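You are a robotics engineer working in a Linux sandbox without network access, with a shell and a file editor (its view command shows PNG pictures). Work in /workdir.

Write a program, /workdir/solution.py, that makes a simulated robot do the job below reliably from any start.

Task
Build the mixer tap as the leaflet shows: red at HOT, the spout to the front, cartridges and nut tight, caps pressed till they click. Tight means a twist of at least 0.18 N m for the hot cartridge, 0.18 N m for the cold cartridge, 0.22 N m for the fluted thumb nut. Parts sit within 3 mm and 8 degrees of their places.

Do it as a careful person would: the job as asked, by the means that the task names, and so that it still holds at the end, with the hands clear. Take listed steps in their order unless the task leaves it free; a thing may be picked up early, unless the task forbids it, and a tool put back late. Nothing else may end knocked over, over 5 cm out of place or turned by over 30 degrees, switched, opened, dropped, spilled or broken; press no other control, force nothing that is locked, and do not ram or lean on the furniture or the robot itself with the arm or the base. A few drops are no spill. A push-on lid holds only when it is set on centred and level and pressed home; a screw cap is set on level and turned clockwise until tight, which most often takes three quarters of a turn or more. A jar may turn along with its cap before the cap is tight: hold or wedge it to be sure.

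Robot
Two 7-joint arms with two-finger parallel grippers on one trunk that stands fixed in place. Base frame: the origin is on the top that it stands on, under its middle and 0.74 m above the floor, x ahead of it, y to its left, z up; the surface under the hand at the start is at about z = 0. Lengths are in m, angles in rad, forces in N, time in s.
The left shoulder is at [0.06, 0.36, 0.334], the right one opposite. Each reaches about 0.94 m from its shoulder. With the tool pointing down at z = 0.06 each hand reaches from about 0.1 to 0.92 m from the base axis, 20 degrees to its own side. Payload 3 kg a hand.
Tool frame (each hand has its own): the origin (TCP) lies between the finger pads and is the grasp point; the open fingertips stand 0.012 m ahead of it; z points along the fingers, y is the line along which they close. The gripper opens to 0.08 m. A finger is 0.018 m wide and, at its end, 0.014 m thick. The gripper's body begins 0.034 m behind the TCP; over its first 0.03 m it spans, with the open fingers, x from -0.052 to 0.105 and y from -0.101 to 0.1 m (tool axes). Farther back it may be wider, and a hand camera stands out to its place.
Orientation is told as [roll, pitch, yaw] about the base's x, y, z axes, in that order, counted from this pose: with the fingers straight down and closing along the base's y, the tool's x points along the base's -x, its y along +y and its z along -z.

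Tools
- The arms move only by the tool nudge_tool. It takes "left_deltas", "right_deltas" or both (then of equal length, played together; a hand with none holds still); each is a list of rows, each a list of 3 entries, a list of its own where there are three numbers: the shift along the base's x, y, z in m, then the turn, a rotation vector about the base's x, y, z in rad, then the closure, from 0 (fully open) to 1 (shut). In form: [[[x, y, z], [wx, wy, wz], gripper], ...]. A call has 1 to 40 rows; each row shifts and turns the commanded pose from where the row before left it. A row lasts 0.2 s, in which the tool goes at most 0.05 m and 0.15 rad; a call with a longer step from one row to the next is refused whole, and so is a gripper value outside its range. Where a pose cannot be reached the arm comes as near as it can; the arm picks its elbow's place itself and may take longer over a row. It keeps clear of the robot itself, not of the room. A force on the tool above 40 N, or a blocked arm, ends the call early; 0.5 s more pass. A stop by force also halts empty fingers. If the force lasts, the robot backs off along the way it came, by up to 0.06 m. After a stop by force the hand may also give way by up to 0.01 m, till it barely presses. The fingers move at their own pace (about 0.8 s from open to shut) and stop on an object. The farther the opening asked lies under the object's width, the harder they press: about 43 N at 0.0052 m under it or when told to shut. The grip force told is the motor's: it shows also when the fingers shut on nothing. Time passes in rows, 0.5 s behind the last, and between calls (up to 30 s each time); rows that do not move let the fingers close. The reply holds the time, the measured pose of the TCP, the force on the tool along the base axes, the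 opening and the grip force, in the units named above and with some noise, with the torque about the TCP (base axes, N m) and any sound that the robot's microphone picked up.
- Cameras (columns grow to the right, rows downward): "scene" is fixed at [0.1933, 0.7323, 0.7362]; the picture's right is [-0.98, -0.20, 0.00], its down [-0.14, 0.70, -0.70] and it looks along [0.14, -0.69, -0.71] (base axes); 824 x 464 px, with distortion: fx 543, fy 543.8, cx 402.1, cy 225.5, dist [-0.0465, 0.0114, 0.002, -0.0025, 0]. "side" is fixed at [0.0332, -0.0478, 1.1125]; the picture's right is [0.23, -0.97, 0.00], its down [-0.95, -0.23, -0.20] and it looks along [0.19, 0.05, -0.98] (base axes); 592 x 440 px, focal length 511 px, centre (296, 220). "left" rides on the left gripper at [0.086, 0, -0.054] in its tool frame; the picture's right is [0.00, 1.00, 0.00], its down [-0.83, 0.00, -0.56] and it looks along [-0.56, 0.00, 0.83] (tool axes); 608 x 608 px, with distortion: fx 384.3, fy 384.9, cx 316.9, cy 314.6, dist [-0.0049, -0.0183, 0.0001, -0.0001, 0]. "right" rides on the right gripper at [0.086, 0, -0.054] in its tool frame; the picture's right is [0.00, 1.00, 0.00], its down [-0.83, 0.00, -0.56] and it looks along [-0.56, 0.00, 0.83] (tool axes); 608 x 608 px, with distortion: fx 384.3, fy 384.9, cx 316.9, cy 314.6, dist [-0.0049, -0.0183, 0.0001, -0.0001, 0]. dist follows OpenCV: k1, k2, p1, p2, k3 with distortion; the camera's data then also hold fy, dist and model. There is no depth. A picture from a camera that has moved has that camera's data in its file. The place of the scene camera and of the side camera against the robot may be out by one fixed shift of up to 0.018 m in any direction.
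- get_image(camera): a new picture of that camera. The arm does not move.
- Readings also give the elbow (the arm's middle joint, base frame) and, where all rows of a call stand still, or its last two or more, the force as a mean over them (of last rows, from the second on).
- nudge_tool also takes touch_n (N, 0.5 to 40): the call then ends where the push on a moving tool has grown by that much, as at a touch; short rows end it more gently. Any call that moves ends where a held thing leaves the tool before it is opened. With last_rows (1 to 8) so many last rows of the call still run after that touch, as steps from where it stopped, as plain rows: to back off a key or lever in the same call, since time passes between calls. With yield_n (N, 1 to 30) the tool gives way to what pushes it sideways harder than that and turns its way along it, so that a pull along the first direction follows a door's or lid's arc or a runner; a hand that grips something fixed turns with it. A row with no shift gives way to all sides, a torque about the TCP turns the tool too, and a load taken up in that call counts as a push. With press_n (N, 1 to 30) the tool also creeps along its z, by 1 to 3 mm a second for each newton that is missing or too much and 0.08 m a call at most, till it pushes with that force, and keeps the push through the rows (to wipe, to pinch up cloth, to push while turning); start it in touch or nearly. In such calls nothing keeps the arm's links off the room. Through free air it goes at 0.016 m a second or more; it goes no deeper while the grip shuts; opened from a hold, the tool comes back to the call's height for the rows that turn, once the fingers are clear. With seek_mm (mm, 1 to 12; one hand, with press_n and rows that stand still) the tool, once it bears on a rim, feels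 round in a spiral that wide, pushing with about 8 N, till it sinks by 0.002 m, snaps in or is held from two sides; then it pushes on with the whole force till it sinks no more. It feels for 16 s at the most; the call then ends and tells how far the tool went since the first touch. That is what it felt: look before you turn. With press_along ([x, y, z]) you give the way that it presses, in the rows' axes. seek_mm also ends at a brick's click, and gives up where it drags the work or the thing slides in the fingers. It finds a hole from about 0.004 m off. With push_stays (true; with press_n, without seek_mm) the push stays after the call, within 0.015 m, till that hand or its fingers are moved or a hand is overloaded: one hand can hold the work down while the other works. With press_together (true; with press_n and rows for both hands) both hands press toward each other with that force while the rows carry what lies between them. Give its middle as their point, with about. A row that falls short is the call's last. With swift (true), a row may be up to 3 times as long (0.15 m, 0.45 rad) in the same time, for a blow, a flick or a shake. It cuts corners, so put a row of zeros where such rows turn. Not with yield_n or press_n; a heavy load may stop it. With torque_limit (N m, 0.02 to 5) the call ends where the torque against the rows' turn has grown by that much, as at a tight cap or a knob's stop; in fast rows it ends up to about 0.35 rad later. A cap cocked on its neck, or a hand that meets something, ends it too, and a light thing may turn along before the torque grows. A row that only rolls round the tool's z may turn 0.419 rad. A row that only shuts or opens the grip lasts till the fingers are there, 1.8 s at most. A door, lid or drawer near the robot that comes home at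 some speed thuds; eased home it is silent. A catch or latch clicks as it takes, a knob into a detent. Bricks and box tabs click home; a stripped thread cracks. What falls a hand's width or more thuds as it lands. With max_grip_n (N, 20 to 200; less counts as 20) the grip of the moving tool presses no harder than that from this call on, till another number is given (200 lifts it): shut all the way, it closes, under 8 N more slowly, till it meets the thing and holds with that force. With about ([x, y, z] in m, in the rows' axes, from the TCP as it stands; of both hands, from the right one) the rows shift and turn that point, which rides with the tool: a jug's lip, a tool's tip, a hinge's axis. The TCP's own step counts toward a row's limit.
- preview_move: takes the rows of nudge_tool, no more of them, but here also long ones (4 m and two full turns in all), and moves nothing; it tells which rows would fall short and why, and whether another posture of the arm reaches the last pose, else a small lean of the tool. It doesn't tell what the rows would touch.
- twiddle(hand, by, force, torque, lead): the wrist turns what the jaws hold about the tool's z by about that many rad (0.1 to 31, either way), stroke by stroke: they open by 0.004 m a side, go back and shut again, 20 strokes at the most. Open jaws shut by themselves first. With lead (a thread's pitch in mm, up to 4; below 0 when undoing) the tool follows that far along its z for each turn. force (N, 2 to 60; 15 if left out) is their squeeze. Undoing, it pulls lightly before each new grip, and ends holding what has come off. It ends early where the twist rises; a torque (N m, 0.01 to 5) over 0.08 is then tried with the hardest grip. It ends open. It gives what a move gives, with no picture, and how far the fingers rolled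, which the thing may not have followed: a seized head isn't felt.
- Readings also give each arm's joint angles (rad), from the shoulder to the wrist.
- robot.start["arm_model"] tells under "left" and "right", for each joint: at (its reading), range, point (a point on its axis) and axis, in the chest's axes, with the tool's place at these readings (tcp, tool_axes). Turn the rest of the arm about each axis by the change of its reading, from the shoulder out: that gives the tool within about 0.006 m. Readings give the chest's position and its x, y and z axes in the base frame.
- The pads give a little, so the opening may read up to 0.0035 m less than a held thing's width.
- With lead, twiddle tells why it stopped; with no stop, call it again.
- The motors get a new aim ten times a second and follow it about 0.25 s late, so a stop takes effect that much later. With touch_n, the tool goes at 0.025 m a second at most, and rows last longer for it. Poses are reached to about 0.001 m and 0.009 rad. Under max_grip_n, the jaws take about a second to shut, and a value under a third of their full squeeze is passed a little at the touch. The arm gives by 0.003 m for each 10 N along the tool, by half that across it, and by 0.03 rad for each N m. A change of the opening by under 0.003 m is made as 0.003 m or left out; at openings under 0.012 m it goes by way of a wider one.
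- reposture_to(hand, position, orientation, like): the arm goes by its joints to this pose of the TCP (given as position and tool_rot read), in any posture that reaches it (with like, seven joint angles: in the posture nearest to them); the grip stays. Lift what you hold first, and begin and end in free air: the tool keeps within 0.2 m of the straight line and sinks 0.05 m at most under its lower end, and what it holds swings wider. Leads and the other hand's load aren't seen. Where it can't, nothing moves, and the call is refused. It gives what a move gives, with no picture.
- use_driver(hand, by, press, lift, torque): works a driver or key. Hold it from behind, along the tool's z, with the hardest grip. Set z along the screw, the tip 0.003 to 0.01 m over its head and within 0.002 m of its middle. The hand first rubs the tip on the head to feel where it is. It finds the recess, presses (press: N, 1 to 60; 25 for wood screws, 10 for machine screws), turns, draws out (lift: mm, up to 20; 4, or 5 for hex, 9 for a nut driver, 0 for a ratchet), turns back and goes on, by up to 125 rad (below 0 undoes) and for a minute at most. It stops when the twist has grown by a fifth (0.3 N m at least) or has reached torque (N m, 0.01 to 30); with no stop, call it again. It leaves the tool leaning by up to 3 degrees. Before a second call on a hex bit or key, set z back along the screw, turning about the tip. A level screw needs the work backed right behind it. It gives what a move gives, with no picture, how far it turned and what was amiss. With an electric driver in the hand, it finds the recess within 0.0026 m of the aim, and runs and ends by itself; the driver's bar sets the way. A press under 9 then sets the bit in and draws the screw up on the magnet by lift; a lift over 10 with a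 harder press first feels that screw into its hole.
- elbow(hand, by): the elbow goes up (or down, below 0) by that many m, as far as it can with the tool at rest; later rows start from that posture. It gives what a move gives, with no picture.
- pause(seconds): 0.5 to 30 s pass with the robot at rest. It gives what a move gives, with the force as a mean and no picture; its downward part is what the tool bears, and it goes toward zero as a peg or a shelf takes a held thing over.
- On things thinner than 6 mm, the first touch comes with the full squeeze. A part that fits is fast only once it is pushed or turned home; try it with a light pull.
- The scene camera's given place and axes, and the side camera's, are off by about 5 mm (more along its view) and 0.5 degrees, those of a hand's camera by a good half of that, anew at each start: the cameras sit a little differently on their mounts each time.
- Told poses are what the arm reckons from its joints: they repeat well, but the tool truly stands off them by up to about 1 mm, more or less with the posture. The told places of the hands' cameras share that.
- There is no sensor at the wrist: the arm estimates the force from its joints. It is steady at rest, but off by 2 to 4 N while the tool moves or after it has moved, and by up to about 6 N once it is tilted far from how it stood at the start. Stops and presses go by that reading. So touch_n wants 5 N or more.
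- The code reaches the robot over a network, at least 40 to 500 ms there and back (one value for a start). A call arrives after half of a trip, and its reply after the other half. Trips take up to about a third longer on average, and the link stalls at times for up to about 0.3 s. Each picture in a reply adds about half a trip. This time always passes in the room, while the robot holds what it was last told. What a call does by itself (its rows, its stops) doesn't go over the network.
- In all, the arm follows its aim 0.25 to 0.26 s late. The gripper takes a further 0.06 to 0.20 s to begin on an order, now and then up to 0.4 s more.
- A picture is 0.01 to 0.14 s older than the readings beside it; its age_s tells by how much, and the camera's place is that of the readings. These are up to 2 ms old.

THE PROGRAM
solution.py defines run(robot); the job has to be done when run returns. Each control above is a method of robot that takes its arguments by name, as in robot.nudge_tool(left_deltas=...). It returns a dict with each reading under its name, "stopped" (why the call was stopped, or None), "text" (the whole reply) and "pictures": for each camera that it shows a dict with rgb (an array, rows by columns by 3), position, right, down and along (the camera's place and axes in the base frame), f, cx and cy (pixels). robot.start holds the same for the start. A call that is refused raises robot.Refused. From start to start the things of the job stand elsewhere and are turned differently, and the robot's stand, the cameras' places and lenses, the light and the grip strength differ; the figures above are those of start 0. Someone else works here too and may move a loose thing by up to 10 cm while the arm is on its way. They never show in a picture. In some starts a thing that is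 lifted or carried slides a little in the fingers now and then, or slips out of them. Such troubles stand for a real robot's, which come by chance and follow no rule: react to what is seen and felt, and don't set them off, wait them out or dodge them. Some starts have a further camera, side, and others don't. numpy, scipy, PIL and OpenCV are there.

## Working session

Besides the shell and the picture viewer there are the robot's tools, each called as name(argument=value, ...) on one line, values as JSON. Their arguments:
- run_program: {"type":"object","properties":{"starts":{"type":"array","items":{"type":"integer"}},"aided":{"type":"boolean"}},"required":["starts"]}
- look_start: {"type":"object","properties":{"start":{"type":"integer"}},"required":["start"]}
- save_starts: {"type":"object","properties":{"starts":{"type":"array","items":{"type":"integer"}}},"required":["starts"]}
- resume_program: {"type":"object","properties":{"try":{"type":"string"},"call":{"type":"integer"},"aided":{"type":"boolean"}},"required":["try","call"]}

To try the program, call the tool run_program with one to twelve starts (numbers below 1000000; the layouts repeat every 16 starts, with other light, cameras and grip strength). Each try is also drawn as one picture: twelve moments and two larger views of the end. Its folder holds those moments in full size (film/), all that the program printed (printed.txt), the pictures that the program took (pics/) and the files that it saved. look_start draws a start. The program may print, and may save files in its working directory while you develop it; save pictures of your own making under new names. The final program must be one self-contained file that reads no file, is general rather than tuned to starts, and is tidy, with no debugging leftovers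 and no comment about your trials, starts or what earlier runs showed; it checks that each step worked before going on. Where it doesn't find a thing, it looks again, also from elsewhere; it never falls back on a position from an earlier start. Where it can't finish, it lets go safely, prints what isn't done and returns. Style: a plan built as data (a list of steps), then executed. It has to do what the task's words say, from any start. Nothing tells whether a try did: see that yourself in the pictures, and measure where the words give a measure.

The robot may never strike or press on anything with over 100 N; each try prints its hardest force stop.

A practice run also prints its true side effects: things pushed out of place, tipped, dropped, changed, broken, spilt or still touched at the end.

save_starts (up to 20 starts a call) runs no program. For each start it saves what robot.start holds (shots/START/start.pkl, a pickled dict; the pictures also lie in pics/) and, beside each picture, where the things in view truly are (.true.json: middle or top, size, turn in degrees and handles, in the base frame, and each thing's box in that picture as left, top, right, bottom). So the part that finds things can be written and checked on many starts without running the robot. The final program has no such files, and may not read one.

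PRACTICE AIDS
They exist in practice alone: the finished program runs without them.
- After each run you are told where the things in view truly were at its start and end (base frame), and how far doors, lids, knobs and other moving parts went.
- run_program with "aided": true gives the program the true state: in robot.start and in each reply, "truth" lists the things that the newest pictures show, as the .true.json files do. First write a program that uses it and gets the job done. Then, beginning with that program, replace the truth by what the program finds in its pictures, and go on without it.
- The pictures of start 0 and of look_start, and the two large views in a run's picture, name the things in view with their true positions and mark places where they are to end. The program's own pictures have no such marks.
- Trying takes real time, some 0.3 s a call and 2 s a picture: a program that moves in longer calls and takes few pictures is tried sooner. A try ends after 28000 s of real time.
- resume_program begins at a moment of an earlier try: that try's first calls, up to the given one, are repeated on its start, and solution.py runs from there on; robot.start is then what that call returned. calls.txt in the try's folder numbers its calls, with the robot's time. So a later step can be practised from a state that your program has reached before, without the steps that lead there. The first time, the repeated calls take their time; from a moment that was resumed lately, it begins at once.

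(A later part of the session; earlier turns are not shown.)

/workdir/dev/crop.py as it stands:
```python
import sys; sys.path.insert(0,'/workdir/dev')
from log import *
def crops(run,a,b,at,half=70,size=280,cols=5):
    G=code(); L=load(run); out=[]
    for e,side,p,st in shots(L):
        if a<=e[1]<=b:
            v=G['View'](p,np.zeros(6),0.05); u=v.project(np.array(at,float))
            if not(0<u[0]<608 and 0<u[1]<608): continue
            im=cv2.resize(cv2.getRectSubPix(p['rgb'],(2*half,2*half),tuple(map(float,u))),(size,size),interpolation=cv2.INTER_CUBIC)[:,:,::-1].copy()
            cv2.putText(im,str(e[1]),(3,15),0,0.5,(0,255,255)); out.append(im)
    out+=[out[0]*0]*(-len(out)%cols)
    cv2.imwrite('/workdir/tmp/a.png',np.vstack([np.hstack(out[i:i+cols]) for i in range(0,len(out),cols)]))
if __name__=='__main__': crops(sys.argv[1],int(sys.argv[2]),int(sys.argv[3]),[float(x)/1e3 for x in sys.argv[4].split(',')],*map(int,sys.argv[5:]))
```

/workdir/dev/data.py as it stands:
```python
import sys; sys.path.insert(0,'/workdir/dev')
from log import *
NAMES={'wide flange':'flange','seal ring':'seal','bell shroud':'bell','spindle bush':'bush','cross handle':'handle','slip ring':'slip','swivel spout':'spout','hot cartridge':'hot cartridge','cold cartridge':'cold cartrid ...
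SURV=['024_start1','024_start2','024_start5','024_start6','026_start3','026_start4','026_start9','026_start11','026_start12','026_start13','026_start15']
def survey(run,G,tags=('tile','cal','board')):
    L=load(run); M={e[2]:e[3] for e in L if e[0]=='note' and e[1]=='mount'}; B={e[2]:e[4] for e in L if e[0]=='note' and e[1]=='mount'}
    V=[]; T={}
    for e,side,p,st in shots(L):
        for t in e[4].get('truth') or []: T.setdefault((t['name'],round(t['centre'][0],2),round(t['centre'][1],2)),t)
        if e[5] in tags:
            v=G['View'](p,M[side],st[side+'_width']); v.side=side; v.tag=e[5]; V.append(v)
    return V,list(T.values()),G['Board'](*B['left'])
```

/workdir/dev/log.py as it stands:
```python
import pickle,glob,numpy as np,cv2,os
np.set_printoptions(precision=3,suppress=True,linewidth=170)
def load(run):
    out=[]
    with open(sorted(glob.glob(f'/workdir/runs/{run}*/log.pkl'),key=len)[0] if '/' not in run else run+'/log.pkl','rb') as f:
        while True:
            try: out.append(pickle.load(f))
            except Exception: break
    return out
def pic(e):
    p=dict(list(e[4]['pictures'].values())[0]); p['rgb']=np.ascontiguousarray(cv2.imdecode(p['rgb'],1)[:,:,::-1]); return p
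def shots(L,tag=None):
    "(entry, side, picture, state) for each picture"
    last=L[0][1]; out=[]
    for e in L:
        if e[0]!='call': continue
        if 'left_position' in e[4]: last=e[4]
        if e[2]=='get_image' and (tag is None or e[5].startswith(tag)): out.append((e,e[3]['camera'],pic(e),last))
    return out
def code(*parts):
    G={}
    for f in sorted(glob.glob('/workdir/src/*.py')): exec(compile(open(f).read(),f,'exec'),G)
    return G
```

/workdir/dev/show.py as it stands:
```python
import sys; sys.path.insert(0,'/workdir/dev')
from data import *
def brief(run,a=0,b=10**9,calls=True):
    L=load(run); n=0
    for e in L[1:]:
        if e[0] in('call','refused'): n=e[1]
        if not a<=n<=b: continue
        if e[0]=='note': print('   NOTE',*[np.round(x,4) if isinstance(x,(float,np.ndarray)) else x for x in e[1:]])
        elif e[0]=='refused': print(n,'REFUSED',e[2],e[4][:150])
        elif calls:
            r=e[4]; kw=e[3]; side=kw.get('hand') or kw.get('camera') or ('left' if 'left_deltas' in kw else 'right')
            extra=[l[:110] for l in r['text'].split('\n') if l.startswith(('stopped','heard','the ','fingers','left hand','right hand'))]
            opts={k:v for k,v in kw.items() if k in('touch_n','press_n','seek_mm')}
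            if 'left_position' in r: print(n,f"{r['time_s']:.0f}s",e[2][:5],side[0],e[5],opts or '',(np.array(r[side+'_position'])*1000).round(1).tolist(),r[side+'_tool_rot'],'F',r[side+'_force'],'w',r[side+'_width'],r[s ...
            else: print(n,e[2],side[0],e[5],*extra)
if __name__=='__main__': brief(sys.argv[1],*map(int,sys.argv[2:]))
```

run_program(starts=[44,45,46,47,48,49,50,51,52,53], aided=true)

```text
start 44: the program ran to its end; ended at 1972 s after 840 calls; force stops 0; side effects: none; picture: runs/047_start44/film.png
truly, at the start (base frame, m): wide flange middle [0.182, 0.711, 0.005], turned 38.0 degrees; seal ring middle [0.197, 0.593, 0.027], turned -104.0 degrees; bell shroud middle [0.479, 0.618, 0.022], turned 31.0 degrees; spindle bush middle [0.479, 0.426, 0.006], turned -64.0 degrees; cross handle middle [0.377, 0.495, 0.007], turned -106.0 degrees; slip ring middle [0.17, 0.489, 0.027], turned -104.0 degrees; wide flange middle [0.4, 0.025, 0.005], turned -94.0 degrees; seal ring middle [0.174, 0.12, 0.027], turned -75.0 degrees; bell shroud middle [0.303, 0.012, 0.022], turned 165.0 degrees; spindle bush middle [0.417, 0.105, 0.006], turned -148.0 degrees; cross handle middle [0.224, -0.087, 0.007], turned 179.0 degrees; slip ring middle [0.202, 0.016, 0.027], turned -75.0 degrees; swivel spout middle [0.239, 0.348, 0.023], turned 179.0 degrees; hot cartridge middle [0.183, 0.541, 0.034], turned -104.0 degrees; index cap middle [0.308, 0.553, 0.006], turned -78.0 degrees; cold cartridge middle [0.188, 0.068, 0.034], turned -75.0 degrees
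truly, at the end (base frame, m): wide flange middle [0.369, 0.348, 0.029], turned -3.0 degrees; bell shroud middle [0.37, 0.347, 0.056], turned 172.0 degrees; spindle bush middle [0.37, 0.348, 0.083], turned 112.0 degrees; cross handle middle [0.371, 0.349, 0.084], turned 0.0 degrees; slip ring middle [0.37, 0.269, 0.043], turned -158.0 degrees; wide flange middle [0.369, 0.192, 0.029], turned -135.0 degrees; seal ring middle [0.37, 0.348, 0.049], turned -153.0 degrees; bell shroud middle [0.369, 0.192, 0.056], turned -135.0 degrees; spindle bush middle [0.37, 0.192, 0.083], turned 151.0 degrees; cross handle middle [0.37, 0.193, 0.084], turned 179.0 degrees; slip ring middle [0.371, 0.27, 0.079], turned -147.0 degrees; swivel spout middle [0.32, 0.27, 0.068], turned -91.0 degrees; index cap middle [0.37, 0.348, 0.098], turned -123.0 degrees; cold cartridge middle [0.37, 0.192, 0.069], turned 122.0 degrees; index cap middle [0.37, 0.192, 0.098], turned 101.0 degrees; fluted thumb nut middle [0.37, 0.27, 0.092], turned 178.0 degrees
dropped flange; While trying to set the flange on the hot seat: the flange slipped out of the right hand.
While trying to set the flange on the hot seat: the flange slipped out of the left hand.
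dropped cold cartridge; While trying to set the cold cartridge on the cold seat: the cold cartridge slipped out of the left hand.
While trying to set the bush on the hot seat: the bush slipped out of the left hand.
dropped handle; While trying to set the handle on the hot seat: the handle slipped out of the left hand.
While trying to set the slip ring on the middle seat: the left hand cannot bring the slip ring to its place.
The tap is built.
real 1758 cpu 177

start 45: the program ran to its end; ended at 2208 s after 838 calls; force stops 0; side effects: none; picture: runs/047_start45/film.png
truly, at the start (base frame, m): wide flange middle [0.52, -0.066, 0.005], turned -106.0 degrees; seal ring middle [0.091, 0.139, 0.027], turned -61.0 degrees; bell shroud middle [0.114, -0.074, 0.022], turned 33.0 degrees; spindle bush middle [0.417, 0.056, 0.006], turned -101.0 degrees; cross handle middle [0.358, 0.128, 0.007], turned -23.0 degrees; slip ring middle [0.143, 0.044, 0.027], turned -61.0 degrees; wide flange middle [0.378, -0.597, 0.005], turned -1.0 degrees; seal ring middle [0.247, -0.35, 0.027], turned -121.0 degrees; bell shroud middle [0.112, -0.159, 0.022], turned 53.0 degrees; spindle bush middle [0.461, -0.126, 0.006], turned 143.0 degrees; cross handle middle [0.526, -0.167, 0.007], turned 168.0 degrees; slip ring middle [0.193, -0.443, 0.027], turned -121.0 degrees; swivel spout middle [0.235, -0.042, 0.023], turned 5.0 degrees; hot cartridge middle [0.117, 0.092, 0.034], turned -61.0 degrees; index cap middle [0.365, 0.059, 0.006], turned -93.0 degrees; cold cartridge middle [0.22, -0.396, 0.034], turned -121.0 degrees
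truly, at the end (base frame, m): wide flange middle [0.369, -0.052, 0.029], turned -106.0 degrees; seal ring middle [0.37, -0.208, 0.049], turned -104.0 degrees; bell shroud middle [0.369, -0.052, 0.056], turned 13.0 degrees; spindle bush middle [0.417, 0.056, 0.006], turned -101.0 degrees; cross handle middle [0.358, 0.128, 0.007], turned -23.0 degrees; slip ring middle [0.143, 0.044, 0.027], turned -61.0 degrees; wide flange middle [0.37, -0.208, 0.029], turned 59.0 degrees; bell shroud middle [0.139, -0.25, 0.021], turned -82.0 degrees; spindle bush middle [0.461, -0.126, 0.006], turned 143.0 degrees; cross handle middle [0.526, -0.167, 0.007], turned 168.0 degrees; slip ring middle [0.193, -0.443, 0.027], turned -121.0 degrees; swivel spout middle [0.235, -0.042, 0.023], turned 5.0 degrees; hot cartridge middle [0.37, -0.052, 0.069], turned -17.0 degrees; index cap middle [0.365, 0.059, 0.006], turned -93.0 degrees; cold cartridge middle [0.37, -0.208, 0.069], turned -117.0 degrees; index cap middle [0.438, -0.495, 0.006], turned -60.0 degrees
While trying to set the flange on the cold seat: the flange is not where it was.
While trying to set the cold cartridge on the cold seat: the cold cartridge slipped out of the right hand.
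dropped bell; While trying to set the bell on the cold seat: the bell slipped out of the left hand.
While trying to set the bell on the cold seat: no bell is to be seen.
While trying to set the bell on the cold seat: no bell is to be seen.
While trying to set the bell on the cold seat: no bell is to be seen.
While trying to set the bell on the cold seat: no bell is to be seen.
While trying to set the bell on the cold seat: no bell is to be seen.
While trying to set the bell on the cold seat: no bell is to be seen.
While trying to set the bell on the cold seat: no bell is to be seen.
Not done: set the bell on the cold seat; set the bush on the hot seat; set the bush on the cold seat; set the handle on the hot seat; press the part on the hot seat home; set the handle on the cold seat; press the part on the cold seat home; set the red cap on the hot seat; press the part on the hot seat home; set the blue cap on the cold seat; press the part on the cold seat home; set the slip ring on the middle seat; set the spout on the middle seat; set the slip ring on the middle seat; turn the spout to the front; set the nut on the middle seat; tighten the part on the middle seat; turn the spout to the front.
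real 1835 cpu 311

start 46: the program ran to its end; ended at 1898 s after 729 calls; force stops 2, the hardest at 50 N; side effects: none; picture: runs/047_start46/film.png
truly, at the start (base frame, m): wide flange middle [0.111, 0.19, 0.005], turned -9.0 degrees; seal ring middle [0.254, 0.228, 0.027], turned -87.0 degrees; bell shroud middle [0.128, -0.138, 0.022], turned 107.0 degrees; spindle bush middle [0.353, 0.273, 0.006], turned -100.0 degrees; cross handle middle [0.504, -0.074, 0.007], turned 67.0 degrees; slip ring middle [0.26, 0.12, 0.027], turned -87.0 degrees; wide flange middle [0.443, -0.544, 0.005], turned -131.0 degrees; seal ring middle [0.255, -0.295, 0.027], turned -75.0 degrees; bell shroud middle [0.484, -0.218, 0.022], turned -11.0 degrees; spindle bush middle [0.142, -0.204, 0.006], turned -54.0 degrees; cross handle middle [0.383, -0.376, 0.007], turned -72.0 degrees; slip ring middle [0.282, -0.399, 0.027], turned -75.0 degrees; swivel spout middle [0.244, -0.104, 0.023], turned -5.0 degrees; hot cartridge middle [0.257, 0.174, 0.034], turned -87.0 degrees; index cap middle [0.485, 0.133, 0.006], turned 83.0 degrees; cold cartridge middle [0.269, -0.347, 0.034], turned -75.0 degrees
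truly, at the end (base frame, m): wide flange middle [0.369, -0.052, 0.029], turned 98.0 degrees; seal ring middle [0.37, -0.208, 0.049], turned -160.0 degrees; bell shroud middle [0.369, -0.208, 0.056], turned 49.0 degrees; spindle bush middle [0.37, -0.208, 0.083], turned -97.0 degrees; cross handle middle [0.37, -0.052, 0.084], turned 90.0 degrees; slip ring middle [0.37, -0.13, 0.043], turned -82.0 degrees; wide flange middle [0.369, -0.208, 0.029], turned -71.0 degrees; seal ring middle [0.37, -0.052, 0.049], turned -79.0 degrees; bell shroud middle [0.369, -0.052, 0.056], turned 5.0 degrees; spindle bush middle [0.37, -0.052, 0.083], turned -73.0 degrees; cross handle middle [0.37, -0.208, 0.084], turned -90.0 degrees; slip ring middle [0.369, -0.13, 0.08], turned -21.0 degrees; swivel spout middle [0.32, -0.135, 0.066], turned -85.0 degrees; hot cartridge middle [0.37, -0.052, 0.069], turned 162.0 degrees; index cap middle [0.37, -0.052, 0.098], turned 101.0 degrees; cold cartridge middle [0.37, -0.208, 0.069], turned -56.0 degrees
dropped flange; While trying to set the flange on the hot seat: the flange slipped out of the left hand.
dropped hot cartridge; While trying to set the hot cartridge on the hot seat: the hot cartridge slipped out of the right hand.
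While trying to set the bell on the hot seat: the bell is not where it was.
dropped bell; While trying to set the bell on the hot seat: the bell slipped out of the right hand.
dropped blue cap; While trying to set the blue cap on the cold seat: the blue cap slipped out of the right hand.
While trying to set the nut on the middle seat: the hand met something on its way down to the nut.
While trying to set the nut on the middle seat: no hand can get at the nut.
While trying to set the nut on the middle seat: no hand can get at the nut.
While trying to set the nut on the middle seat: the left arm cannot reach down there.
While trying to set the nut on the middle seat: no hand can get at the nut.
While trying to set the nut on the middle seat: the left arm cannot reach down there.
While trying to set the nut on the middle seat: no hand can get at the nut.
While trying to set the nut on the middle seat: the left arm cannot reach down there.
While trying to set the nut on the middle seat: no hand can get at the nut.
While trying to set the nut on the middle seat: the left arm cannot reach down there.
While trying to set the nut on the middle seat: no hand can get at the nut.
Not done: set the nut on the middle seat; tighten the part on the middle seat; turn the spout to the front.
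real 1767 cpu 381

start 47: the program ran to its end; ended at 4017 s after 1874 calls; force stops 1, the hardest at 40 N; side effects: none; picture: runs/047_start47/film.png
truly, at the start (base frame, m): wide flange middle [0.494, 0.064, 0.005], turned -15.0 degrees; seal ring middle [0.262, 0.457, 0.027], turned -84.0 degrees; bell shroud middle [0.104, 0.235, 0.022], turned -35.0 degrees; spindle bush middle [0.366, 0.354, 0.006], turned 43.0 degrees; cross handle middle [0.496, 0.167, 0.007], turned -168.0 degrees; slip ring middle [0.274, 0.35, 0.027], turned -84.0 degrees; wide flange middle [0.302, -0.409, 0.005], turned -165.0 degrees; seal ring middle [0.351, -0.12, 0.027], turned -92.0 degrees; bell shroud middle [0.269, -0.258, 0.022], turned 87.0 degrees; spindle bush middle [0.171, -0.179, 0.006], turned -92.0 degrees; cross handle middle [0.502, -0.058, 0.007], turned -6.0 degrees; slip ring middle [0.348, -0.228, 0.027], turned -92.0 degrees; swivel spout middle [0.228, 0.142, 0.023], turned 128.0 degrees; hot cartridge middle [0.268, 0.403, 0.034], turned -84.0 degrees; index cap middle [0.41, 0.389, 0.006], turned -72.0 degrees; cold cartridge middle [0.35, -0.174, 0.034], turned -92.0 degrees
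truly, at the end (base frame, m): wide flange middle [0.369, 0.148, 0.029], turned 5.0 degrees; seal ring middle [0.37, -0.008, 0.049], turned 178.0 degrees; bell shroud middle [0.37, 0.149, 0.056], turned 26.0 degrees; spindle bush middle [0.37, 0.148, 0.083], turned 4.0 degrees; cross handle middle [0.369, 0.148, 0.084], turned 180.0 degrees; slip ring middle [0.274, 0.35, 0.027], turned -84.0 degrees; wide flange middle [0.369, -0.008, 0.029], turned -146.0 degrees; seal ring middle [0.37, 0.148, 0.049], turned -81.0 degrees; bell shroud middle [0.369, -0.008, 0.056], turned 103.0 degrees; spindle bush middle [0.37, -0.008, 0.083], turned -152.0 degrees; cross handle middle [0.37, -0.007, 0.084], turned -180.0 degrees; slip ring middle [0.353, -0.244, 0.027], turned -91.0 degrees; swivel spout middle [0.228, 0.142, 0.023], turned 128.0 degrees; hot cartridge middle [0.37, 0.148, 0.069], turned -55.0 degrees; index cap middle [0.37, 0.148, 0.099], turned -64.0 degrees; cold cartridge middle [0.37, -0.008, 0.069], turned 22.0 degrees
dropped flange; While trying to set the flange on the cold seat: the flange slipped out of the right hand.
While trying to set the cold cartridge on the cold seat: the cold cartridge slipped out of the right hand.
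While trying to set the cold cartridge on the cold seat: the cold cartridge slipped out of the right hand.
While trying to set the cold cartridge on the cold seat: the cold cartridge did not go onto its place.
While trying to set the cold cartridge on the cold seat: the cold cartridge slipped out of the right hand.
dropped handle; While trying to set the handle on the cold seat: the handle slipped out of the left hand.
While trying to set the handle on the cold seat: the handle slipped out of the right hand.
dropped red cap; While trying to set the red cap on the hot seat: the red cap slipped out of the left hand.
dropped blue cap; While trying to set the blue cap on the cold seat: the blue cap slipped out of the left hand.
While trying to set the blue cap on the cold seat: what looks like the blue cap does not come to stand.
While trying to set the blue cap on the cold seat: what looks like the blue cap does not come to stand.
While trying to set the blue cap on the cold seat: what looks like the blue cap does not come to stand.
While trying to set the blue cap on the cold seat: what looks like the blue cap does not come to stand.
While trying to set the blue cap on the cold seat: what looks like the blue cap does not come to stand.
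While trying to set the blue cap on the cold seat: what looks like the blue cap does not come to stand.
While trying to set the blue cap on the cold seat: what looks like the blue cap does not come to stand.
Not done: set the blue cap on the cold seat; press the part on the cold seat home; set the slip ring on the middle seat; set the spout on the middle seat; set the slip ring on the middle seat; turn the spout to the front; set the nut on the middle seat; tighten the part on the middle seat; turn the spout to the front.
real 3265 cpu 562

start 48: the program ran to its end; ended at 1366 s after 586 calls; force stops 0; side effects: none; picture: runs/047_start48/film.png
truly, at the start (base frame, m): wide flange middle [0.416, 0.374, 0.005], turned -162.0 degrees; seal ring middle [0.239, 0.346, 0.027], turned -62.0 degrees; bell shroud middle [0.419, 0.202, 0.022], turned -146.0 degrees; spindle bush middle [0.091, 0.0, 0.006], turned 59.0 degrees; cross handle middle [0.122, 0.138, 0.007], turned 32.0 degrees; slip ring middle [0.289, 0.251, 0.027], turned -62.0 degrees; wide flange middle [0.325, -0.433, 0.005], turned 21.0 degrees; seal ring middle [0.17, -0.241, 0.027], turned -76.0 degrees; bell shroud middle [0.27, -0.125, 0.022], turned -177.0 degrees; spindle bush middle [0.291, -0.217, 0.006], turned -59.0 degrees; cross handle middle [0.456, 0.099, 0.007], turned -169.0 degrees; slip ring middle [0.196, -0.346, 0.027], turned -76.0 degrees; swivel spout middle [0.258, 0.068, 0.023], turned -168.0 degrees; hot cartridge middle [0.264, 0.298, 0.034], turned -62.0 degrees; index cap middle [0.46, 0.308, 0.006], turned -88.0 degrees; cold cartridge middle [0.183, -0.293, 0.034], turned -76.0 degrees
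truly, at the end (base frame, m): wide flange middle [0.369, 0.048, 0.029], turned 58.0 degrees; seal ring middle [0.37, 0.048, 0.049], turned -99.0 degrees; bell shroud middle [0.369, 0.049, 0.056], turned 174.0 degrees; cross handle middle [0.37, 0.047, 0.084], turned 0.0 degrees; slip ring middle [0.37, -0.03, 0.043], turned -162.0 degrees; wide flange middle [0.369, -0.108, 0.029], turned 50.0 degrees; seal ring middle [0.37, -0.108, 0.049], turned -121.0 degrees; bell shroud middle [0.37, -0.108, 0.056], turned -158.0 degrees; spindle bush middle [0.37, 0.048, 0.083], turned 0.0 degrees; cross handle middle [0.369, -0.108, 0.084], turned -179.0 degrees; slip ring middle [0.37, -0.031, 0.079], turned -66.0 degrees; swivel spout middle [0.32, -0.031, 0.068], turned -90.0 degrees; hot cartridge middle [0.37, 0.048, 0.069], turned 4.0 degrees; index cap middle [0.37, 0.048, 0.098], turned -87.0 degrees; cold cartridge middle [0.37, -0.108, 0.069], turned -137.0 degrees; index cap middle [0.37, -0.108, 0.098], turned -119.0 degrees
dropped flange; While trying to set the flange on the cold seat: the flange slipped out of the right hand.
The tap is built.
real 1213 cpu 99

start 49: the program ran to its end; ended at 1573 s after 674 calls; force stops 0; side effects: none; picture: runs/047_start49/film.png
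truly, at the start (base frame, m): wide flange middle [0.416, 0.026, 0.005], turned -61.0 degrees; seal ring middle [0.185, 0.449, 0.027], turned -78.0 degrees; bell shroud middle [0.293, 0.319, 0.022], turned 133.0 degrees; spindle bush middle [0.386, 0.534, 0.006], turned -176.0 degrees; cross handle middle [0.475, 0.321, 0.007], turned -102.0 degrees; slip ring middle [0.206, 0.343, 0.027], turned -78.0 degrees; wide flange middle [0.207, 0.019, 0.005], turned 70.0 degrees; seal ring middle [0.124, -0.1, 0.027], turned -109.0 degrees; bell shroud middle [0.442, -0.232, 0.022], turned -176.0 degrees; spindle bush middle [0.495, -0.135, 0.006], turned 115.0 degrees; cross handle middle [0.294, -0.14, 0.007], turned -155.0 degrees; slip ring middle [0.089, -0.203, 0.027], turned -109.0 degrees; swivel spout middle [0.148, 0.17, 0.023], turned -173.0 degrees; hot cartridge middle [0.196, 0.396, 0.034], turned -78.0 degrees; index cap middle [0.283, 0.41, 0.006], turned -97.0 degrees; cold cartridge middle [0.106, -0.152, 0.034], turned -109.0 degrees
truly, at the end (base frame, m): wide flange middle [0.32, 0.149, 0.029], turned -38.0 degrees; seal ring middle [0.32, -0.008, 0.049], turned 160.0 degrees; bell shroud middle [0.319, 0.148, 0.056], turned -166.0 degrees; spindle bush middle [0.321, -0.008, 0.083], turned 87.0 degrees; cross handle middle [0.32, 0.148, 0.084], turned -90.0 degrees; slip ring middle [0.32, 0.069, 0.043], turned -25.0 degrees; wide flange middle [0.319, -0.008, 0.029], turned 90.0 degrees; seal ring middle [0.32, 0.148, 0.049], turned -120.0 degrees; bell shroud middle [0.319, -0.008, 0.056], turned -178.0 degrees; spindle bush middle [0.32, 0.148, 0.083], turned 154.0 degrees; cross handle middle [0.321, -0.009, 0.084], turned 179.0 degrees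; slip ring middle [0.32, 0.07, 0.079], turned 173.0 degrees; swivel spout middle [0.27, 0.07, 0.068], turned -90.0 degrees; hot cartridge middle [0.32, 0.148, 0.069], turned -117.0 degrees; index cap middle [0.32, 0.148, 0.099], turned -157.0 degrees; cold cartridge middle [0.32, -0.008, 0.069], turned -116.0 degrees
dropped flange; While trying to set the flange on the hot seat: the flange slipped out of the right hand.
dropped bush; While trying to set the bush on the cold seat: the bush slipped out of the left hand.
dropped blue cap; While trying to set the blue cap on the cold seat: the blue cap slipped out of the left hand.
dropped slip ring; While trying to set the slip ring on the middle seat: the slip ring slipped out of the left hand.
dropped spout; While trying to set the spout on the middle seat: the spout slipped out of the right hand.
The tap is built.
real 1430 cpu 123

start 50: the program ran to its end; ended at 1874 s after 802 calls; force stops 0; side effects: none; picture: runs/047_start50/film.png
truly, at the start (base frame, m): wide flange middle [0.484, 0.1, 0.005], turned 91.0 degrees; seal ring middle [0.148, 0.223, 0.027], turned -76.0 degrees; bell shroud middle [0.382, 0.192, 0.022], turned -78.0 degrees; spindle bush middle [0.433, 0.367, 0.006], turned -112.0 degrees; cross handle middle [0.321, 0.318, 0.007], turned 42.0 degrees; slip ring middle [0.174, 0.118, 0.027], turned -76.0 degrees; wide flange middle [0.039, -0.156, 0.005], turned -95.0 degrees; seal ring middle [0.359, -0.318, 0.027], turned -100.0 degrees; bell shroud middle [0.514, 0.021, 0.022], turned 45.0 degrees; spindle bush middle [0.26, -0.383, 0.006], turned -67.0 degrees; cross handle middle [0.421, -0.235, 0.007], turned -103.0 degrees; slip ring middle [0.341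, -0.424, 0.027], turned -100.0 degrees; swivel spout middle [0.266, -0.036, 0.023], turned 8.0 degrees; hot cartridge middle [0.161, 0.171, 0.034], turned -76.0 degrees; index cap middle [0.309, 0.175, 0.006], turned -96.0 degrees; cold cartridge middle [0.35, -0.371, 0.034], turned -100.0 degrees
truly, at the end (base frame, m): wide flange middle [0.369, 0.048, 0.029], turned 71.0 degrees; seal ring middle [0.37, -0.108, 0.049], turned -81.0 degrees; bell shroud middle [0.369, 0.048, 0.056], turned -96.0 degrees; spindle bush middle [0.37, 0.048, 0.083], turned 148.0 degrees; cross handle middle [0.371, 0.047, 0.084], turned 90.0 degrees; slip ring middle [0.369, -0.03, 0.043], turned -43.0 degrees; wide flange middle [0.37, -0.108, 0.029], turned -155.0 degrees; seal ring middle [0.37, 0.048, 0.049], turned -83.0 degrees; bell shroud middle [0.369, -0.108, 0.056], turned 25.0 degrees; spindle bush middle [0.37, -0.108, 0.083], turned -47.0 degrees; cross handle middle [0.37, -0.108, 0.084], turned -90.0 degrees; slip ring middle [0.371, -0.03, 0.079], turned 6.0 degrees; swivel spout middle [0.32, -0.032, 0.068], turned -88.0 degrees; hot cartridge middle [0.37, 0.048, 0.069], turned 23.0 degrees; index cap middle [0.37, 0.048, 0.099], turned -89.0 degrees; cold cartridge middle [0.37, -0.108, 0.069], turned -77.0 degrees
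While trying to set the seal on the hot seat: the right arm cannot reach down there.
While trying to set the seal on the hot seat: the right arm cannot reach down there.
While trying to set the seal on the hot seat: the right arm cannot reach down there.
While trying to set the seal on the hot seat: the right arm cannot reach down there.
While trying to set the seal on the hot seat: the right arm cannot reach down there.
While trying to set the seal on the hot seat: the left arm cannot reach down there.
While trying to set the seal on the hot seat: the left arm cannot reach down there.
While trying to set the seal on the cold seat: the right arm cannot reach down there.
While trying to set the seal on the cold seat: the right arm cannot reach down there.
While trying to set the seal on the cold seat: the right arm cannot reach down there.
While trying to set the seal on the cold seat: the right arm cannot reach down there.
While trying to set the seal on the cold seat: the right arm cannot reach down there.
While trying to set the seal on the cold seat: the left arm cannot reach down there.
While trying to set the seal on the cold seat: the left arm cannot reach down there.
dropped hot cartridge; While trying to set the seal on the cold seat: the hot cartridge slipped out of the left hand.
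dropped hot cartridge; While trying to set the hot cartridge on the hot seat: the hot cartridge slipped out of the left hand.
While trying to set the hot cartridge on the hot seat: the hot cartridge slipped out of the left hand.
dropped handle; While trying to set the handle on the hot seat: the handle slipped out of the right hand.
dropped spout; While trying to set the spout on the middle seat: the spout slipped out of the right hand.
While trying to set the slip ring on the middle seat: the slip ring slipped out of the right hand.
The tap is built.
real 1709 cpu 225

start 51: the program did not end by itself; ended at 1438 s after 636 calls; force stops 0; side effects: none; picture: runs/047_start51/film.png
truly, at the start (base frame, m): wide flange middle [0.185, 0.187, 0.005], turned 76.0 degrees; seal ring middle [0.313, 0.402, 0.027], turned -110.0 degrees; bell shroud middle [0.388, 0.514, 0.022], turned -179.0 degrees; spindle bush middle [0.476, 0.382, 0.006], turned -124.0 degrees; cross handle middle [0.071, 0.174, 0.007], turned -68.0 degrees; slip ring middle [0.276, 0.301, 0.027], turned -110.0 degrees; wide flange middle [0.496, -0.331, 0.005], turned -117.0 degrees; seal ring middle [0.144, -0.079, 0.027], turned -106.0 degrees; bell shroud middle [0.487, -0.15, 0.022], turned -134.0 degrees; spindle bush middle [0.17, 0.012, 0.006], turned 124.0 degrees; cross handle middle [0.241, -0.387, 0.007], turned 109.0 degrees; slip ring middle [0.114, -0.183, 0.027], turned -106.0 degrees; swivel spout middle [0.273, 0.155, 0.023], turned -10.0 degrees; hot cartridge middle [0.294, 0.352, 0.034], turned -110.0 degrees; index cap middle [0.537, 0.289, 0.006], turned -66.0 degrees; cold cartridge middle [0.129, -0.131, 0.034], turned -106.0 degrees
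truly, at the end (base frame, m): wide flange middle [0.369, 0.148, 0.029], turned 136.0 degrees; seal ring middle [0.37, 0.148, 0.049], turned 60.0 degrees; bell shroud middle [0.369, -0.009, 0.056], turned 121.0 degrees; spindle bush middle [0.476, 0.382, 0.006], turned -124.0 degrees; cross handle middle [0.071, 0.174, 0.007], turned -68.0 degrees; slip ring middle [0.276, 0.301, 0.027], turned -110.0 degrees; wide flange middle [0.369, -0.008, 0.029], turned -99.0 degrees; seal ring middle [0.37, -0.008, 0.049], turned 180.0 degrees; bell shroud middle [0.369, 0.148, 0.056], turned -114.0 degrees; spindle bush middle [0.277, 0.145, 0.008], turned 145.0 degrees; cross handle middle [0.241, -0.387, 0.007], turned 109.0 degrees; slip ring middle [0.114, -0.183, 0.027], turned -106.0 degrees; swivel spout middle [0.273, 0.155, 0.023], turned -10.0 degrees; hot cartridge middle [0.37, 0.148, 0.069], turned 4.0 degrees; index cap middle [0.537, 0.289, 0.006], turned -66.0 degrees; cold cartridge middle [0.37, -0.008, 0.069], turned -117.0 degrees
dropped flange; While trying to set the flange on the cold seat: the flange slipped out of the right hand.
dropped seal; While trying to set the seal on the hot seat: the seal slipped out of the left hand.
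While trying to set the seal on the hot seat: the seal is not where it was.
While trying to set the seal on the hot seat: the seal is not where it was.
While trying to set the seal on the hot seat: the seal is not where it was.
While trying to set the bell on the cold seat: the bell slipped out of the left hand.
While trying to set the bell on the cold seat: the bell slipped out of the left hand.
While trying to set the bush on the hot seat: the bush slipped out of the left hand.

start 52: the program ran to its end; ended at 1824 s after 722 calls; force stops 3, the hardest at 40 N; side effects: none; picture: runs/047_start52/film.png
truly, at the start (base frame, m): wide flange middle [0.468, 0.189, 0.005], turned -57.0 degrees; seal ring middle [0.296, 0.247, 0.027], turned -111.0 degrees; bell shroud middle [0.546, 0.327, 0.022], turned -167.0 degrees; spindle bush middle [0.377, 0.143, 0.006], turned 14.0 degrees; cross handle middle [0.106, 0.161, 0.007], turned 90.0 degrees; slip ring middle [0.258, 0.146, 0.027], turned -111.0 degrees; wide flange middle [0.527, -0.059, 0.005], turned 75.0 degrees; seal ring middle [0.284, -0.31, 0.027], turned -107.0 degrees; bell shroud middle [0.127, -0.237, 0.022], turned 49.0 degrees; spindle bush middle [0.411, -0.342, 0.006], turned 165.0 degrees; cross handle middle [0.427, -0.235, 0.007], turned 5.0 degrees; slip ring middle [0.252, -0.413, 0.027], turned -107.0 degrees; swivel spout middle [0.205, -0.076, 0.023], turned -102.0 degrees; hot cartridge middle [0.277, 0.197, 0.034], turned -111.0 degrees; index cap middle [0.377, 0.302, 0.006], turned -60.0 degrees; cold cartridge middle [0.268, -0.361, 0.034], turned -107.0 degrees
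truly, at the end (base frame, m): wide flange middle [0.37, 0.049, 0.029], turned -117.0 degrees; seal ring middle [0.37, 0.048, 0.049], turned -100.0 degrees; bell shroud middle [0.369, 0.048, 0.056], turned 133.0 degrees; spindle bush middle [0.37, 0.048, 0.083], turned -10.0 degrees; cross handle middle [0.371, 0.047, 0.084], turned 90.0 degrees; slip ring middle [0.37, -0.03, 0.043], turned -102.0 degrees; wide flange middle [0.369, -0.108, 0.029], turned 47.0 degrees; seal ring middle [0.37, -0.108, 0.049], turned 179.0 degrees; bell shroud middle [0.369, -0.108, 0.056], turned -13.0 degrees; spindle bush middle [0.37, -0.108, 0.083], turned -155.0 degrees; cross handle middle [0.37, -0.109, 0.084], turned 0.0 degrees; slip ring middle [0.37, -0.031, 0.079], turned -46.0 degrees; swivel spout middle [0.32, -0.031, 0.068], turned -89.0 degrees; hot cartridge middle [0.37, 0.048, 0.069], turned 33.0 degrees; index cap middle [0.37, 0.048, 0.098], turned -81.0 degrees; cold cartridge middle [0.37, -0.108, 0.069], turned -177.0 degrees
dropped flange; While trying to set the flange on the cold seat: the flange slipped out of the left hand.
dropped seal; While trying to set the seal on the hot seat: the seal slipped out of the right hand.
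dropped hot cartridge; While trying to set the hot cartridge on the hot seat: the hot cartridge slipped out of the right hand.
While trying to set the bush on the hot seat: the bush is not where it was.
dropped handle; While trying to set the handle on the cold seat: the handle slipped out of the left hand.
The tap is built.
real 1515 cpu 130

start 53: the program ran to its end; ended at 3157 s after 1253 calls; force stops 0; side effects: none; picture: runs/047_start53/film.png
truly, at the start (base frame, m): wide flange middle [0.171, 0.204, 0.005], turned 156.0 degrees; seal ring middle [0.177, 0.513, 0.027], turned -80.0 degrees; bell shroud middle [0.61, 0.438, 0.022], turned -27.0 degrees; spindle bush middle [0.184, 0.317, 0.006], turned 105.0 degrees; cross handle middle [0.186, 0.625, 0.007], turned 39.0 degrees; slip ring middle [0.197, 0.407, 0.027], turned -80.0 degrees; wide flange middle [0.517, 0.111, 0.005], turned 136.0 degrees; seal ring middle [0.241, -0.081, 0.027], turned -93.0 degrees; bell shroud middle [0.368, -0.206, 0.022], turned 93.0 degrees; spindle bush middle [0.351, -0.11, 0.006], turned -149.0 degrees; cross handle middle [0.11, -0.024, 0.007], turned -108.0 degrees; slip ring middle [0.235, -0.189, 0.027], turned -93.0 degrees; swivel spout middle [0.261, 0.273, 0.023], turned -161.0 degrees; hot cartridge middle [0.187, 0.46, 0.034], turned -80.0 degrees; index cap middle [0.464, 0.431, 0.006], turned 58.0 degrees; cold cartridge middle [0.238, -0.135, 0.034], turned -93.0 degrees
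truly, at the end (base frame, m): wide flange middle [0.37, 0.091, 0.029], turned -164.0 degrees; seal ring middle [0.37, 0.247, 0.049], turned -101.0 degrees; bell shroud middle [0.37, 0.248, 0.056], turned -48.0 degrees; spindle bush middle [0.37, 0.092, 0.083], turned 58.0 degrees; cross handle middle [0.37, 0.091, 0.084], turned -90.0 degrees; slip ring middle [0.348, 0.199, 0.027], turned -98.0 degrees; wide flange middle [0.37, 0.247, 0.029], turned -84.0 degrees; seal ring middle [0.37, 0.092, 0.049], turned -60.0 degrees; bell shroud middle [0.369, 0.092, 0.056], turned -62.0 degrees; cross handle middle [0.37, 0.249, 0.084], turned -90.0 degrees; slip ring middle [0.37, 0.17, 0.043], turned -40.0 degrees; swivel spout middle [0.32, 0.167, 0.066], turned -87.0 degrees; hot cartridge middle [0.37, 0.248, 0.069], turned -118.0 degrees; index cap middle [0.37, 0.248, 0.098], turned 45.0 degrees; cold cartridge middle [0.37, 0.092, 0.069], turned -57.0 degrees; index cap middle [0.37, 0.092, 0.099], turned -29.0 degrees
While trying to set the flange on the hot seat: the flange is not where it was.
dropped flange; While trying to set the flange on the hot seat: the flange slipped out of the left hand.
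dropped bell; While trying to set the bell on the cold seat: the bell slipped out of the left hand.
dropped red cap; While trying to set the red cap on the hot seat: the red cap slipped out of the left hand.
dropped blue cap; While trying to set the blue cap on the cold seat: the blue cap slipped out of the right hand.
dropped slip ring; While trying to set the slip ring on the middle seat: the slip ring slipped out of the left hand.
While trying to set the slip ring on the middle seat: no hand can get at the slip ring.
While trying to set the slip ring on the middle seat: no hand can get at the slip ring.
While trying to set the slip ring on the middle seat: no hand can get at the slip ring.
While trying to set the slip ring on the middle seat: no hand can get at the slip ring.
While trying to set the slip ring on the middle seat: no hand can get at the slip ring.
While trying to set the slip ring on the middle seat: no hand can get at the slip ring.
While trying to set the slip ring on the middle seat: no hand can get at the slip ring.
While trying to set the slip ring on the middle seat: no hand can get at the slip ring.
Not done: set the slip ring on the middle seat; turn the spout to the front; set the nut on the middle seat; tighten the part on the middle seat; turn the spout to the front.
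real 4022 cpu 1785
```

```bash
cd /workdir; ls -la runs/047_start51 | head; tail -15 runs/047_start51/printed.txt; tail -5 runs/047_start51/calls.txt | cut -c1-200; free -g; for s in 45 46; do echo == $s; python dev/notes.py 047_start$s | cut -c1-150 | grep -v "^[0-9]* \(in\|pinch\|gauge\)" | tail -32; done
```

```text
total 34280
drwxr-xr-x   4 agent agent     4096 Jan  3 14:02 .
drwxr-xr-x 161 agent agent     4096 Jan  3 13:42 ..
-rw-r--r--   1 agent agent    14927 Jan  1  1970 calls.txt
drwxr-xr-x   2 agent agent     4096 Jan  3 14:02 film
-rw-r--r--   1 agent agent  1329890 Jan  1  1970 film.png
-rw-r--r--   1 agent agent 33580356 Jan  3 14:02 log.pkl
drwxr-xr-x   2 agent agent    20480 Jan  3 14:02 pics
-rw-r--r--   1 agent agent      691 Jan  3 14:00 printed.txt
-rw-r--r--   1 agent agent   128326 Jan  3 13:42 solution.py
dropped flange; While trying to set the flange on the cold seat: the flange slipped out of the right hand.
dropped seal; While trying to set the seal on the hot seat: the seal slipped out of the left hand.
While trying to set the seal on the hot seat: the seal is not where it was.
While trying to set the seal on the hot seat: the seal is not where it was.
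While trying to set the seal on the hot seat: the seal is not where it was.
While trying to set the bell on the cold seat: the bell slipped out of the left hand.
While trying to set the bell on the cold seat: the bell slipped out of the left hand.
While trying to set the bush on the hot seat: the bush slipped out of the left hand.
632 1431.8 s get_image
633 1434.3 s reposture_to
634 1434.6 s get_image
635 1437.7 s reposture_to
636 1437.9 s get_image
               total        used        free      shared  buff/cache   available
Mem:               3           0           3           0           0           3
Swap:              0           0           0
== 45
521 sift bell 0.34>0.28 [362, -176, 42] t82 | true [369, -52, 56] t0
545   new -0.25
545 sift bell 0.36>0.16 [406, -162, 35] t97 | true [369, -52, 56] t0
552   new -0.23
552 sift bell 0.33>0.31 [336, -106, 34] t99 | true [369, -52, 56] t0
552 TROUBLE no bell is to be seen
594   new -0.25
594 sift bell 0.36>0.14 [408, -94, 37] t90 | true [369, -52, 56] t0
600   new -0.19
600 sift bell 0.33>0.31 [362, -177, 41] t97 | true [369, -52, 56] t0
624   new -0.26
624 sift bell 0.35>0.16 [407, -147, 35] t97 | true [369, -52, 56] t0
630   new -0.24
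630 sift bell 0.30>0.29 [334, -111, 40] t99 | true [369, -52, 56] t0
630 TROUBLE no bell is to be seen
690   new -0.26
690 sift bell 0.37>0.17 [407, -148, 34] t98 | true [369, -52, 56] t0
696   new -0.24
696 sift bell 0.33>0.13 [601, -141, 20] t90 | true [369, -52, 56] t0
697 TROUBLE no bell is to be seen
739   new -0.25
739 sift bell 0.35>0.14 [407, -96, 39] t90 | true [369, -52, 56] t0
763   new -0.24
763 sift bell 0.35>0.12 [392, -177, 47] t90 | true [369, -52, 56] t0
769   new -0.23
769 sift bell 0.34>0.33 [335, -106, 35] t98 | true [369, -52, 56] t0
770 TROUBLE no bell is to be seen
830   new -0.25
830 sift bell 0.36>0.16 [407, -162, 35] t98 | true [369, -52, 56] t0
837   new -0.23
837 sift bell 0.32>0.30 [335, -107, 39] t99 | true [369, -52, 56] t0
837 TROUBLE no bell is to be seen
== 46
508 drop blue cap 6 24
509 TROUBLE the blue cap slipped out of the right hand
522 sift blue cap 1.24>1.23 [485, -344, 5] t0 | true [370, -52, 98] t0
522 plan blue cap right [485, -344, 14] yaw 0.7 lean 0 
551 plan slip ring right [259, 121, 36] yaw 0.6 lean 0 
567 plan spout right [249, -53, 34] yaw -5.6 lean 0 
584 plan slip ring right [285, -399, 39] yaw -0.3 lean 0.5 
589 pre slip ring [285, -399, 24] [282, -399, 24] face 0.96 
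602 plan nut left [252, -221, 17] yaw -2.6 lean 0 
611 TROUBLE the hand met something on its way down to the nut
618 TROUBLE no hand can get at the nut
618 TROUBLE no hand can get at the nut
634 sift nut 0.74>0.77 [251, -221, 8] t0 
640 sift nut 0.68>0.57 [328, -208, 25] t90 
646 sift nut 0.56>0.41 [368, -129, 90] t0 
652 sift nut 0.74>0.77 [251, -221, 8] t0 
694   new -0.24
694 sift nut 0.40>0.54 [251, -221, 8] t0 
718   new -0.24
718 sift nut 0.41>0.55 [252, -221, 8] t0 
718 plan nut left [240, -219, 16] yaw 2.9 lean 0.8 ASIDE
722 TROUBLE the left arm cannot reach down there
722 TROUBLE no hand can get at the nut
722 plan nut left [240, -219, 16] yaw 2.9 lean 0.8 ASIDE
724 TROUBLE the left arm cannot reach down there
724 TROUBLE no hand can get at the nut
724 plan nut left [240, -219, 16] yaw 2.9 lean 0.8 ASIDE
726 TROUBLE the left arm cannot reach down there
726 TROUBLE no hand can get at the nut
726 plan nut left [240, -219, 16] yaw 2.9 lean 0.8 ASIDE
728 TROUBLE the left arm cannot reach down there
728 TROUBLE no hand can get at the nut
```

```bash
cd /workdir && python dev/notes.py 047_start45 | cut -c1-150 | grep -v "^[0-9]* \(in\|pinch\|gauge\)" | grep -A32 "drop bell"; python dev/show.py 047_start46 600 620 | cut -c1-230; python dev/notes.py 047_start46 | grep FORCE
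```

```text
299 drop bell 15 22
300 TROUBLE the bell slipped out of the left hand
315 sift bell 0.50>0.42 [336, -209, 57] t90 | true [369, -52, 56] t0
321 sift bell 0.50>0.46 [360, -96, 39] t90 | true [369, -52, 56] t0
327 sift bell 0.55>0.43 [335, -216, 46] t94 | true [369, -52, 56] t0
333 sift bell 0.44>0.44 [360, -166, 35] t95 | true [369, -52, 56] t0
339 sift bell 0.44>0.46 [362, -186, 43] t97 | true [369, -52, 56] t0
401   new -0.25
401 sift bell 0.33>0.16 [407, -183, 40] t90 | true [369, -52, 56] t0
407   new -0.26
407 sift bell 0.30>0.17 [407, -148, 36] t98 | true [369, -52, 56] t0
407 TROUBLE no bell is to be seen
449   new -0.13
449 sift bell 0.34>0.34 [360, -166, 35] t96 | true [369, -52, 56] t0
473   new -0.26
473 sift bell 0.36>0.16 [407, -147, 36] t97 | true [369, -52, 56] t0
479   new -0.23
479 sift bell 0.34>0.30 [334, -95, 37] t99 | true [369, -52, 56] t0
479 TROUBLE no bell is to be seen
521   new -0.20
521 sift bell 0.34>0.28 [362, -176, 42] t82 | true [369, -52, 56] t0
545   new -0.25
545 sift bell 0.36>0.16 [406, -162, 35] t97 | true [369, -52, 56] t0
552   new -0.23
552 sift bell 0.33>0.31 [336, -106, 34] t99 | true [369, -52, 56] t0
552 TROUBLE no bell is to be seen
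594   new -0.25
594 sift bell 0.36>0.14 [408, -94, 37] t90 | true [369, -52, 56] t0
600   new -0.19
600 sift bell 0.33>0.31 [362, -177, 41] t97 | true [369, -52, 56] t0
624   new -0.26
624 sift bell 0.35>0.16 [407, -147, 35] t97 | true [369, -52, 56] t0
630   new -0.24
600 1480s nudge r done slip ring  [369.6, -129.1, 160.2] [-0.001, 0.499, 0.698] F [-0.4, -3.7, 1.4] w 0.0418 0.1
   NOTE step turn the spout to the front
601 1483s repos r spout  [340.8, -106.3, 187.1] [-0.002, 0.595, 0.733] F [0.6, -3.8, 0.7] w 0.0418 0.1
602 get_image r spout
   NOTE swivel 1.0743 4
   NOTE step set the nut on the middle seat
   NOTE plan nut left {'at': array([ 0.252, -0.221,  0.017]), 'yaw': np.float64(-2.6179938779914944), 'lean': 0} 0.042 0.9917 False
603 1490s repos r spout  [331.3, -626.4, 654.0] [0.0, -0.002, -0.777] F [0.4, -2.7, 1.4] w 0.0418 0.0
604 1492s nudge l spout  [439.8, 363.0, 653.5] [0.0, 0.004, 0.007] F [-0.8, -0.5, 1.1] w 0.0416 0.0
605 1495s repos l spout  [251.6, -221.2, 159.8] [0.006, 0.001, -2.618] F [-0.1, 1.1, 1.9] w 0.0416 0.1
606 preview_move l spout
607 1500s nudge l spout {'touch_n': 8} [252.1, -221.0, 72.1] [0.006, 0.0, -2.616] F [-0.1, -0.2, 2.8] w 0.0416 0.1
608 get_image l pre nut
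   NOTE pre nut [ 0.252 -0.221  0.   ] 0.0 [ 0.251 -0.222  0.   ] 0.0 0.3681 0.96
609 1502s nudge l pre nut  [250.3, -221.8, 48.5] [0.002, 0.0, -2.618] F [-0.3, 0.5, 2.3] w 0.0416 0.0
610 1504s nudge l pre nut {'touch_n': 6} [251.2, -222.0, 28.4] [0.002, 0.0, -2.616] F [-0.2, 0.5, 2.0] w 0.0416 0.1 stopped in row 7 (left hand): the force on the tool changed by as much as was asked; the commanded pose now li
611 1506s nudge l pre nut {'touch_n': 6} [250.9, -222.2, 28.4] [0.002, 0.0, -2.618] F [-0.5, 0.0, 2.3] w 0.0416 0.0 stopped in row 3 (left hand): the force on the tool changed by as much as was asked; the commanded pose now li
   NOTE trouble set the nut on the middle seat the hand met something on its way down to the nut
   NOTE step set the nut on the middle seat
612 1507s nudge l pre nut  [250.5, -221.7, 72.2] [0.002, 0.0, -2.618] F [-1.3, 0.1, 1.8] w 0.0416 0.1
613 1509s nudge l pre nut  [251.8, -220.7, 159.9] [0.002, 0.0, -2.618] F [0.2, 0.8, 1.2] w 0.0416 0.1
614 1512s repos l tile  [439.6, 363.7, 654.5] [-0.002, -0.002, 0.007] F [0.0, -0.3, 1.3] w 0.0416 0.1
615 1516s repos r tile  [255.1, -208.4, 269.9] [-0.003, 0.501, 1.229] F [0.8, -3.4, 1.0] w 0.0418 0.1
616 get_image r tile
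617 1519s repos r tile  [271.2, -221.1, 210.4] [-0.002, 0.501, 0.017] F [1.7, -2.7, 1.2] w 0.0418 0.1
618 get_image r tile
   NOTE trouble set the nut on the middle seat no hand can get at the nut
   NOTE step set the nut on the middle seat
   NOTE trouble set the nut on the middle seat no hand can get at the nut
   NOTE step set the nut on the middle seat
619 1546s repos r tile  [255.4, -208.2, 270.2] [0.004, 0.503, 1.234] F [0.1, -2.1, 1.1] w 0.0418 0.1
620 get_image r tile
332 FORCE carry bell ol passed its limit at 50 N (the reading
438 FORCE press handle ol passed its limit at 40 N (the reading
```

```bash
cd /workdir && python dev/crop.py 047_start45 300 480 139,-250,21 70 220 8; cp tmp/a.png tmp/b.png; python dev/crop.py 047_start46 606 634 251,-221,10 280 420 4
```

```text
(no output)
```

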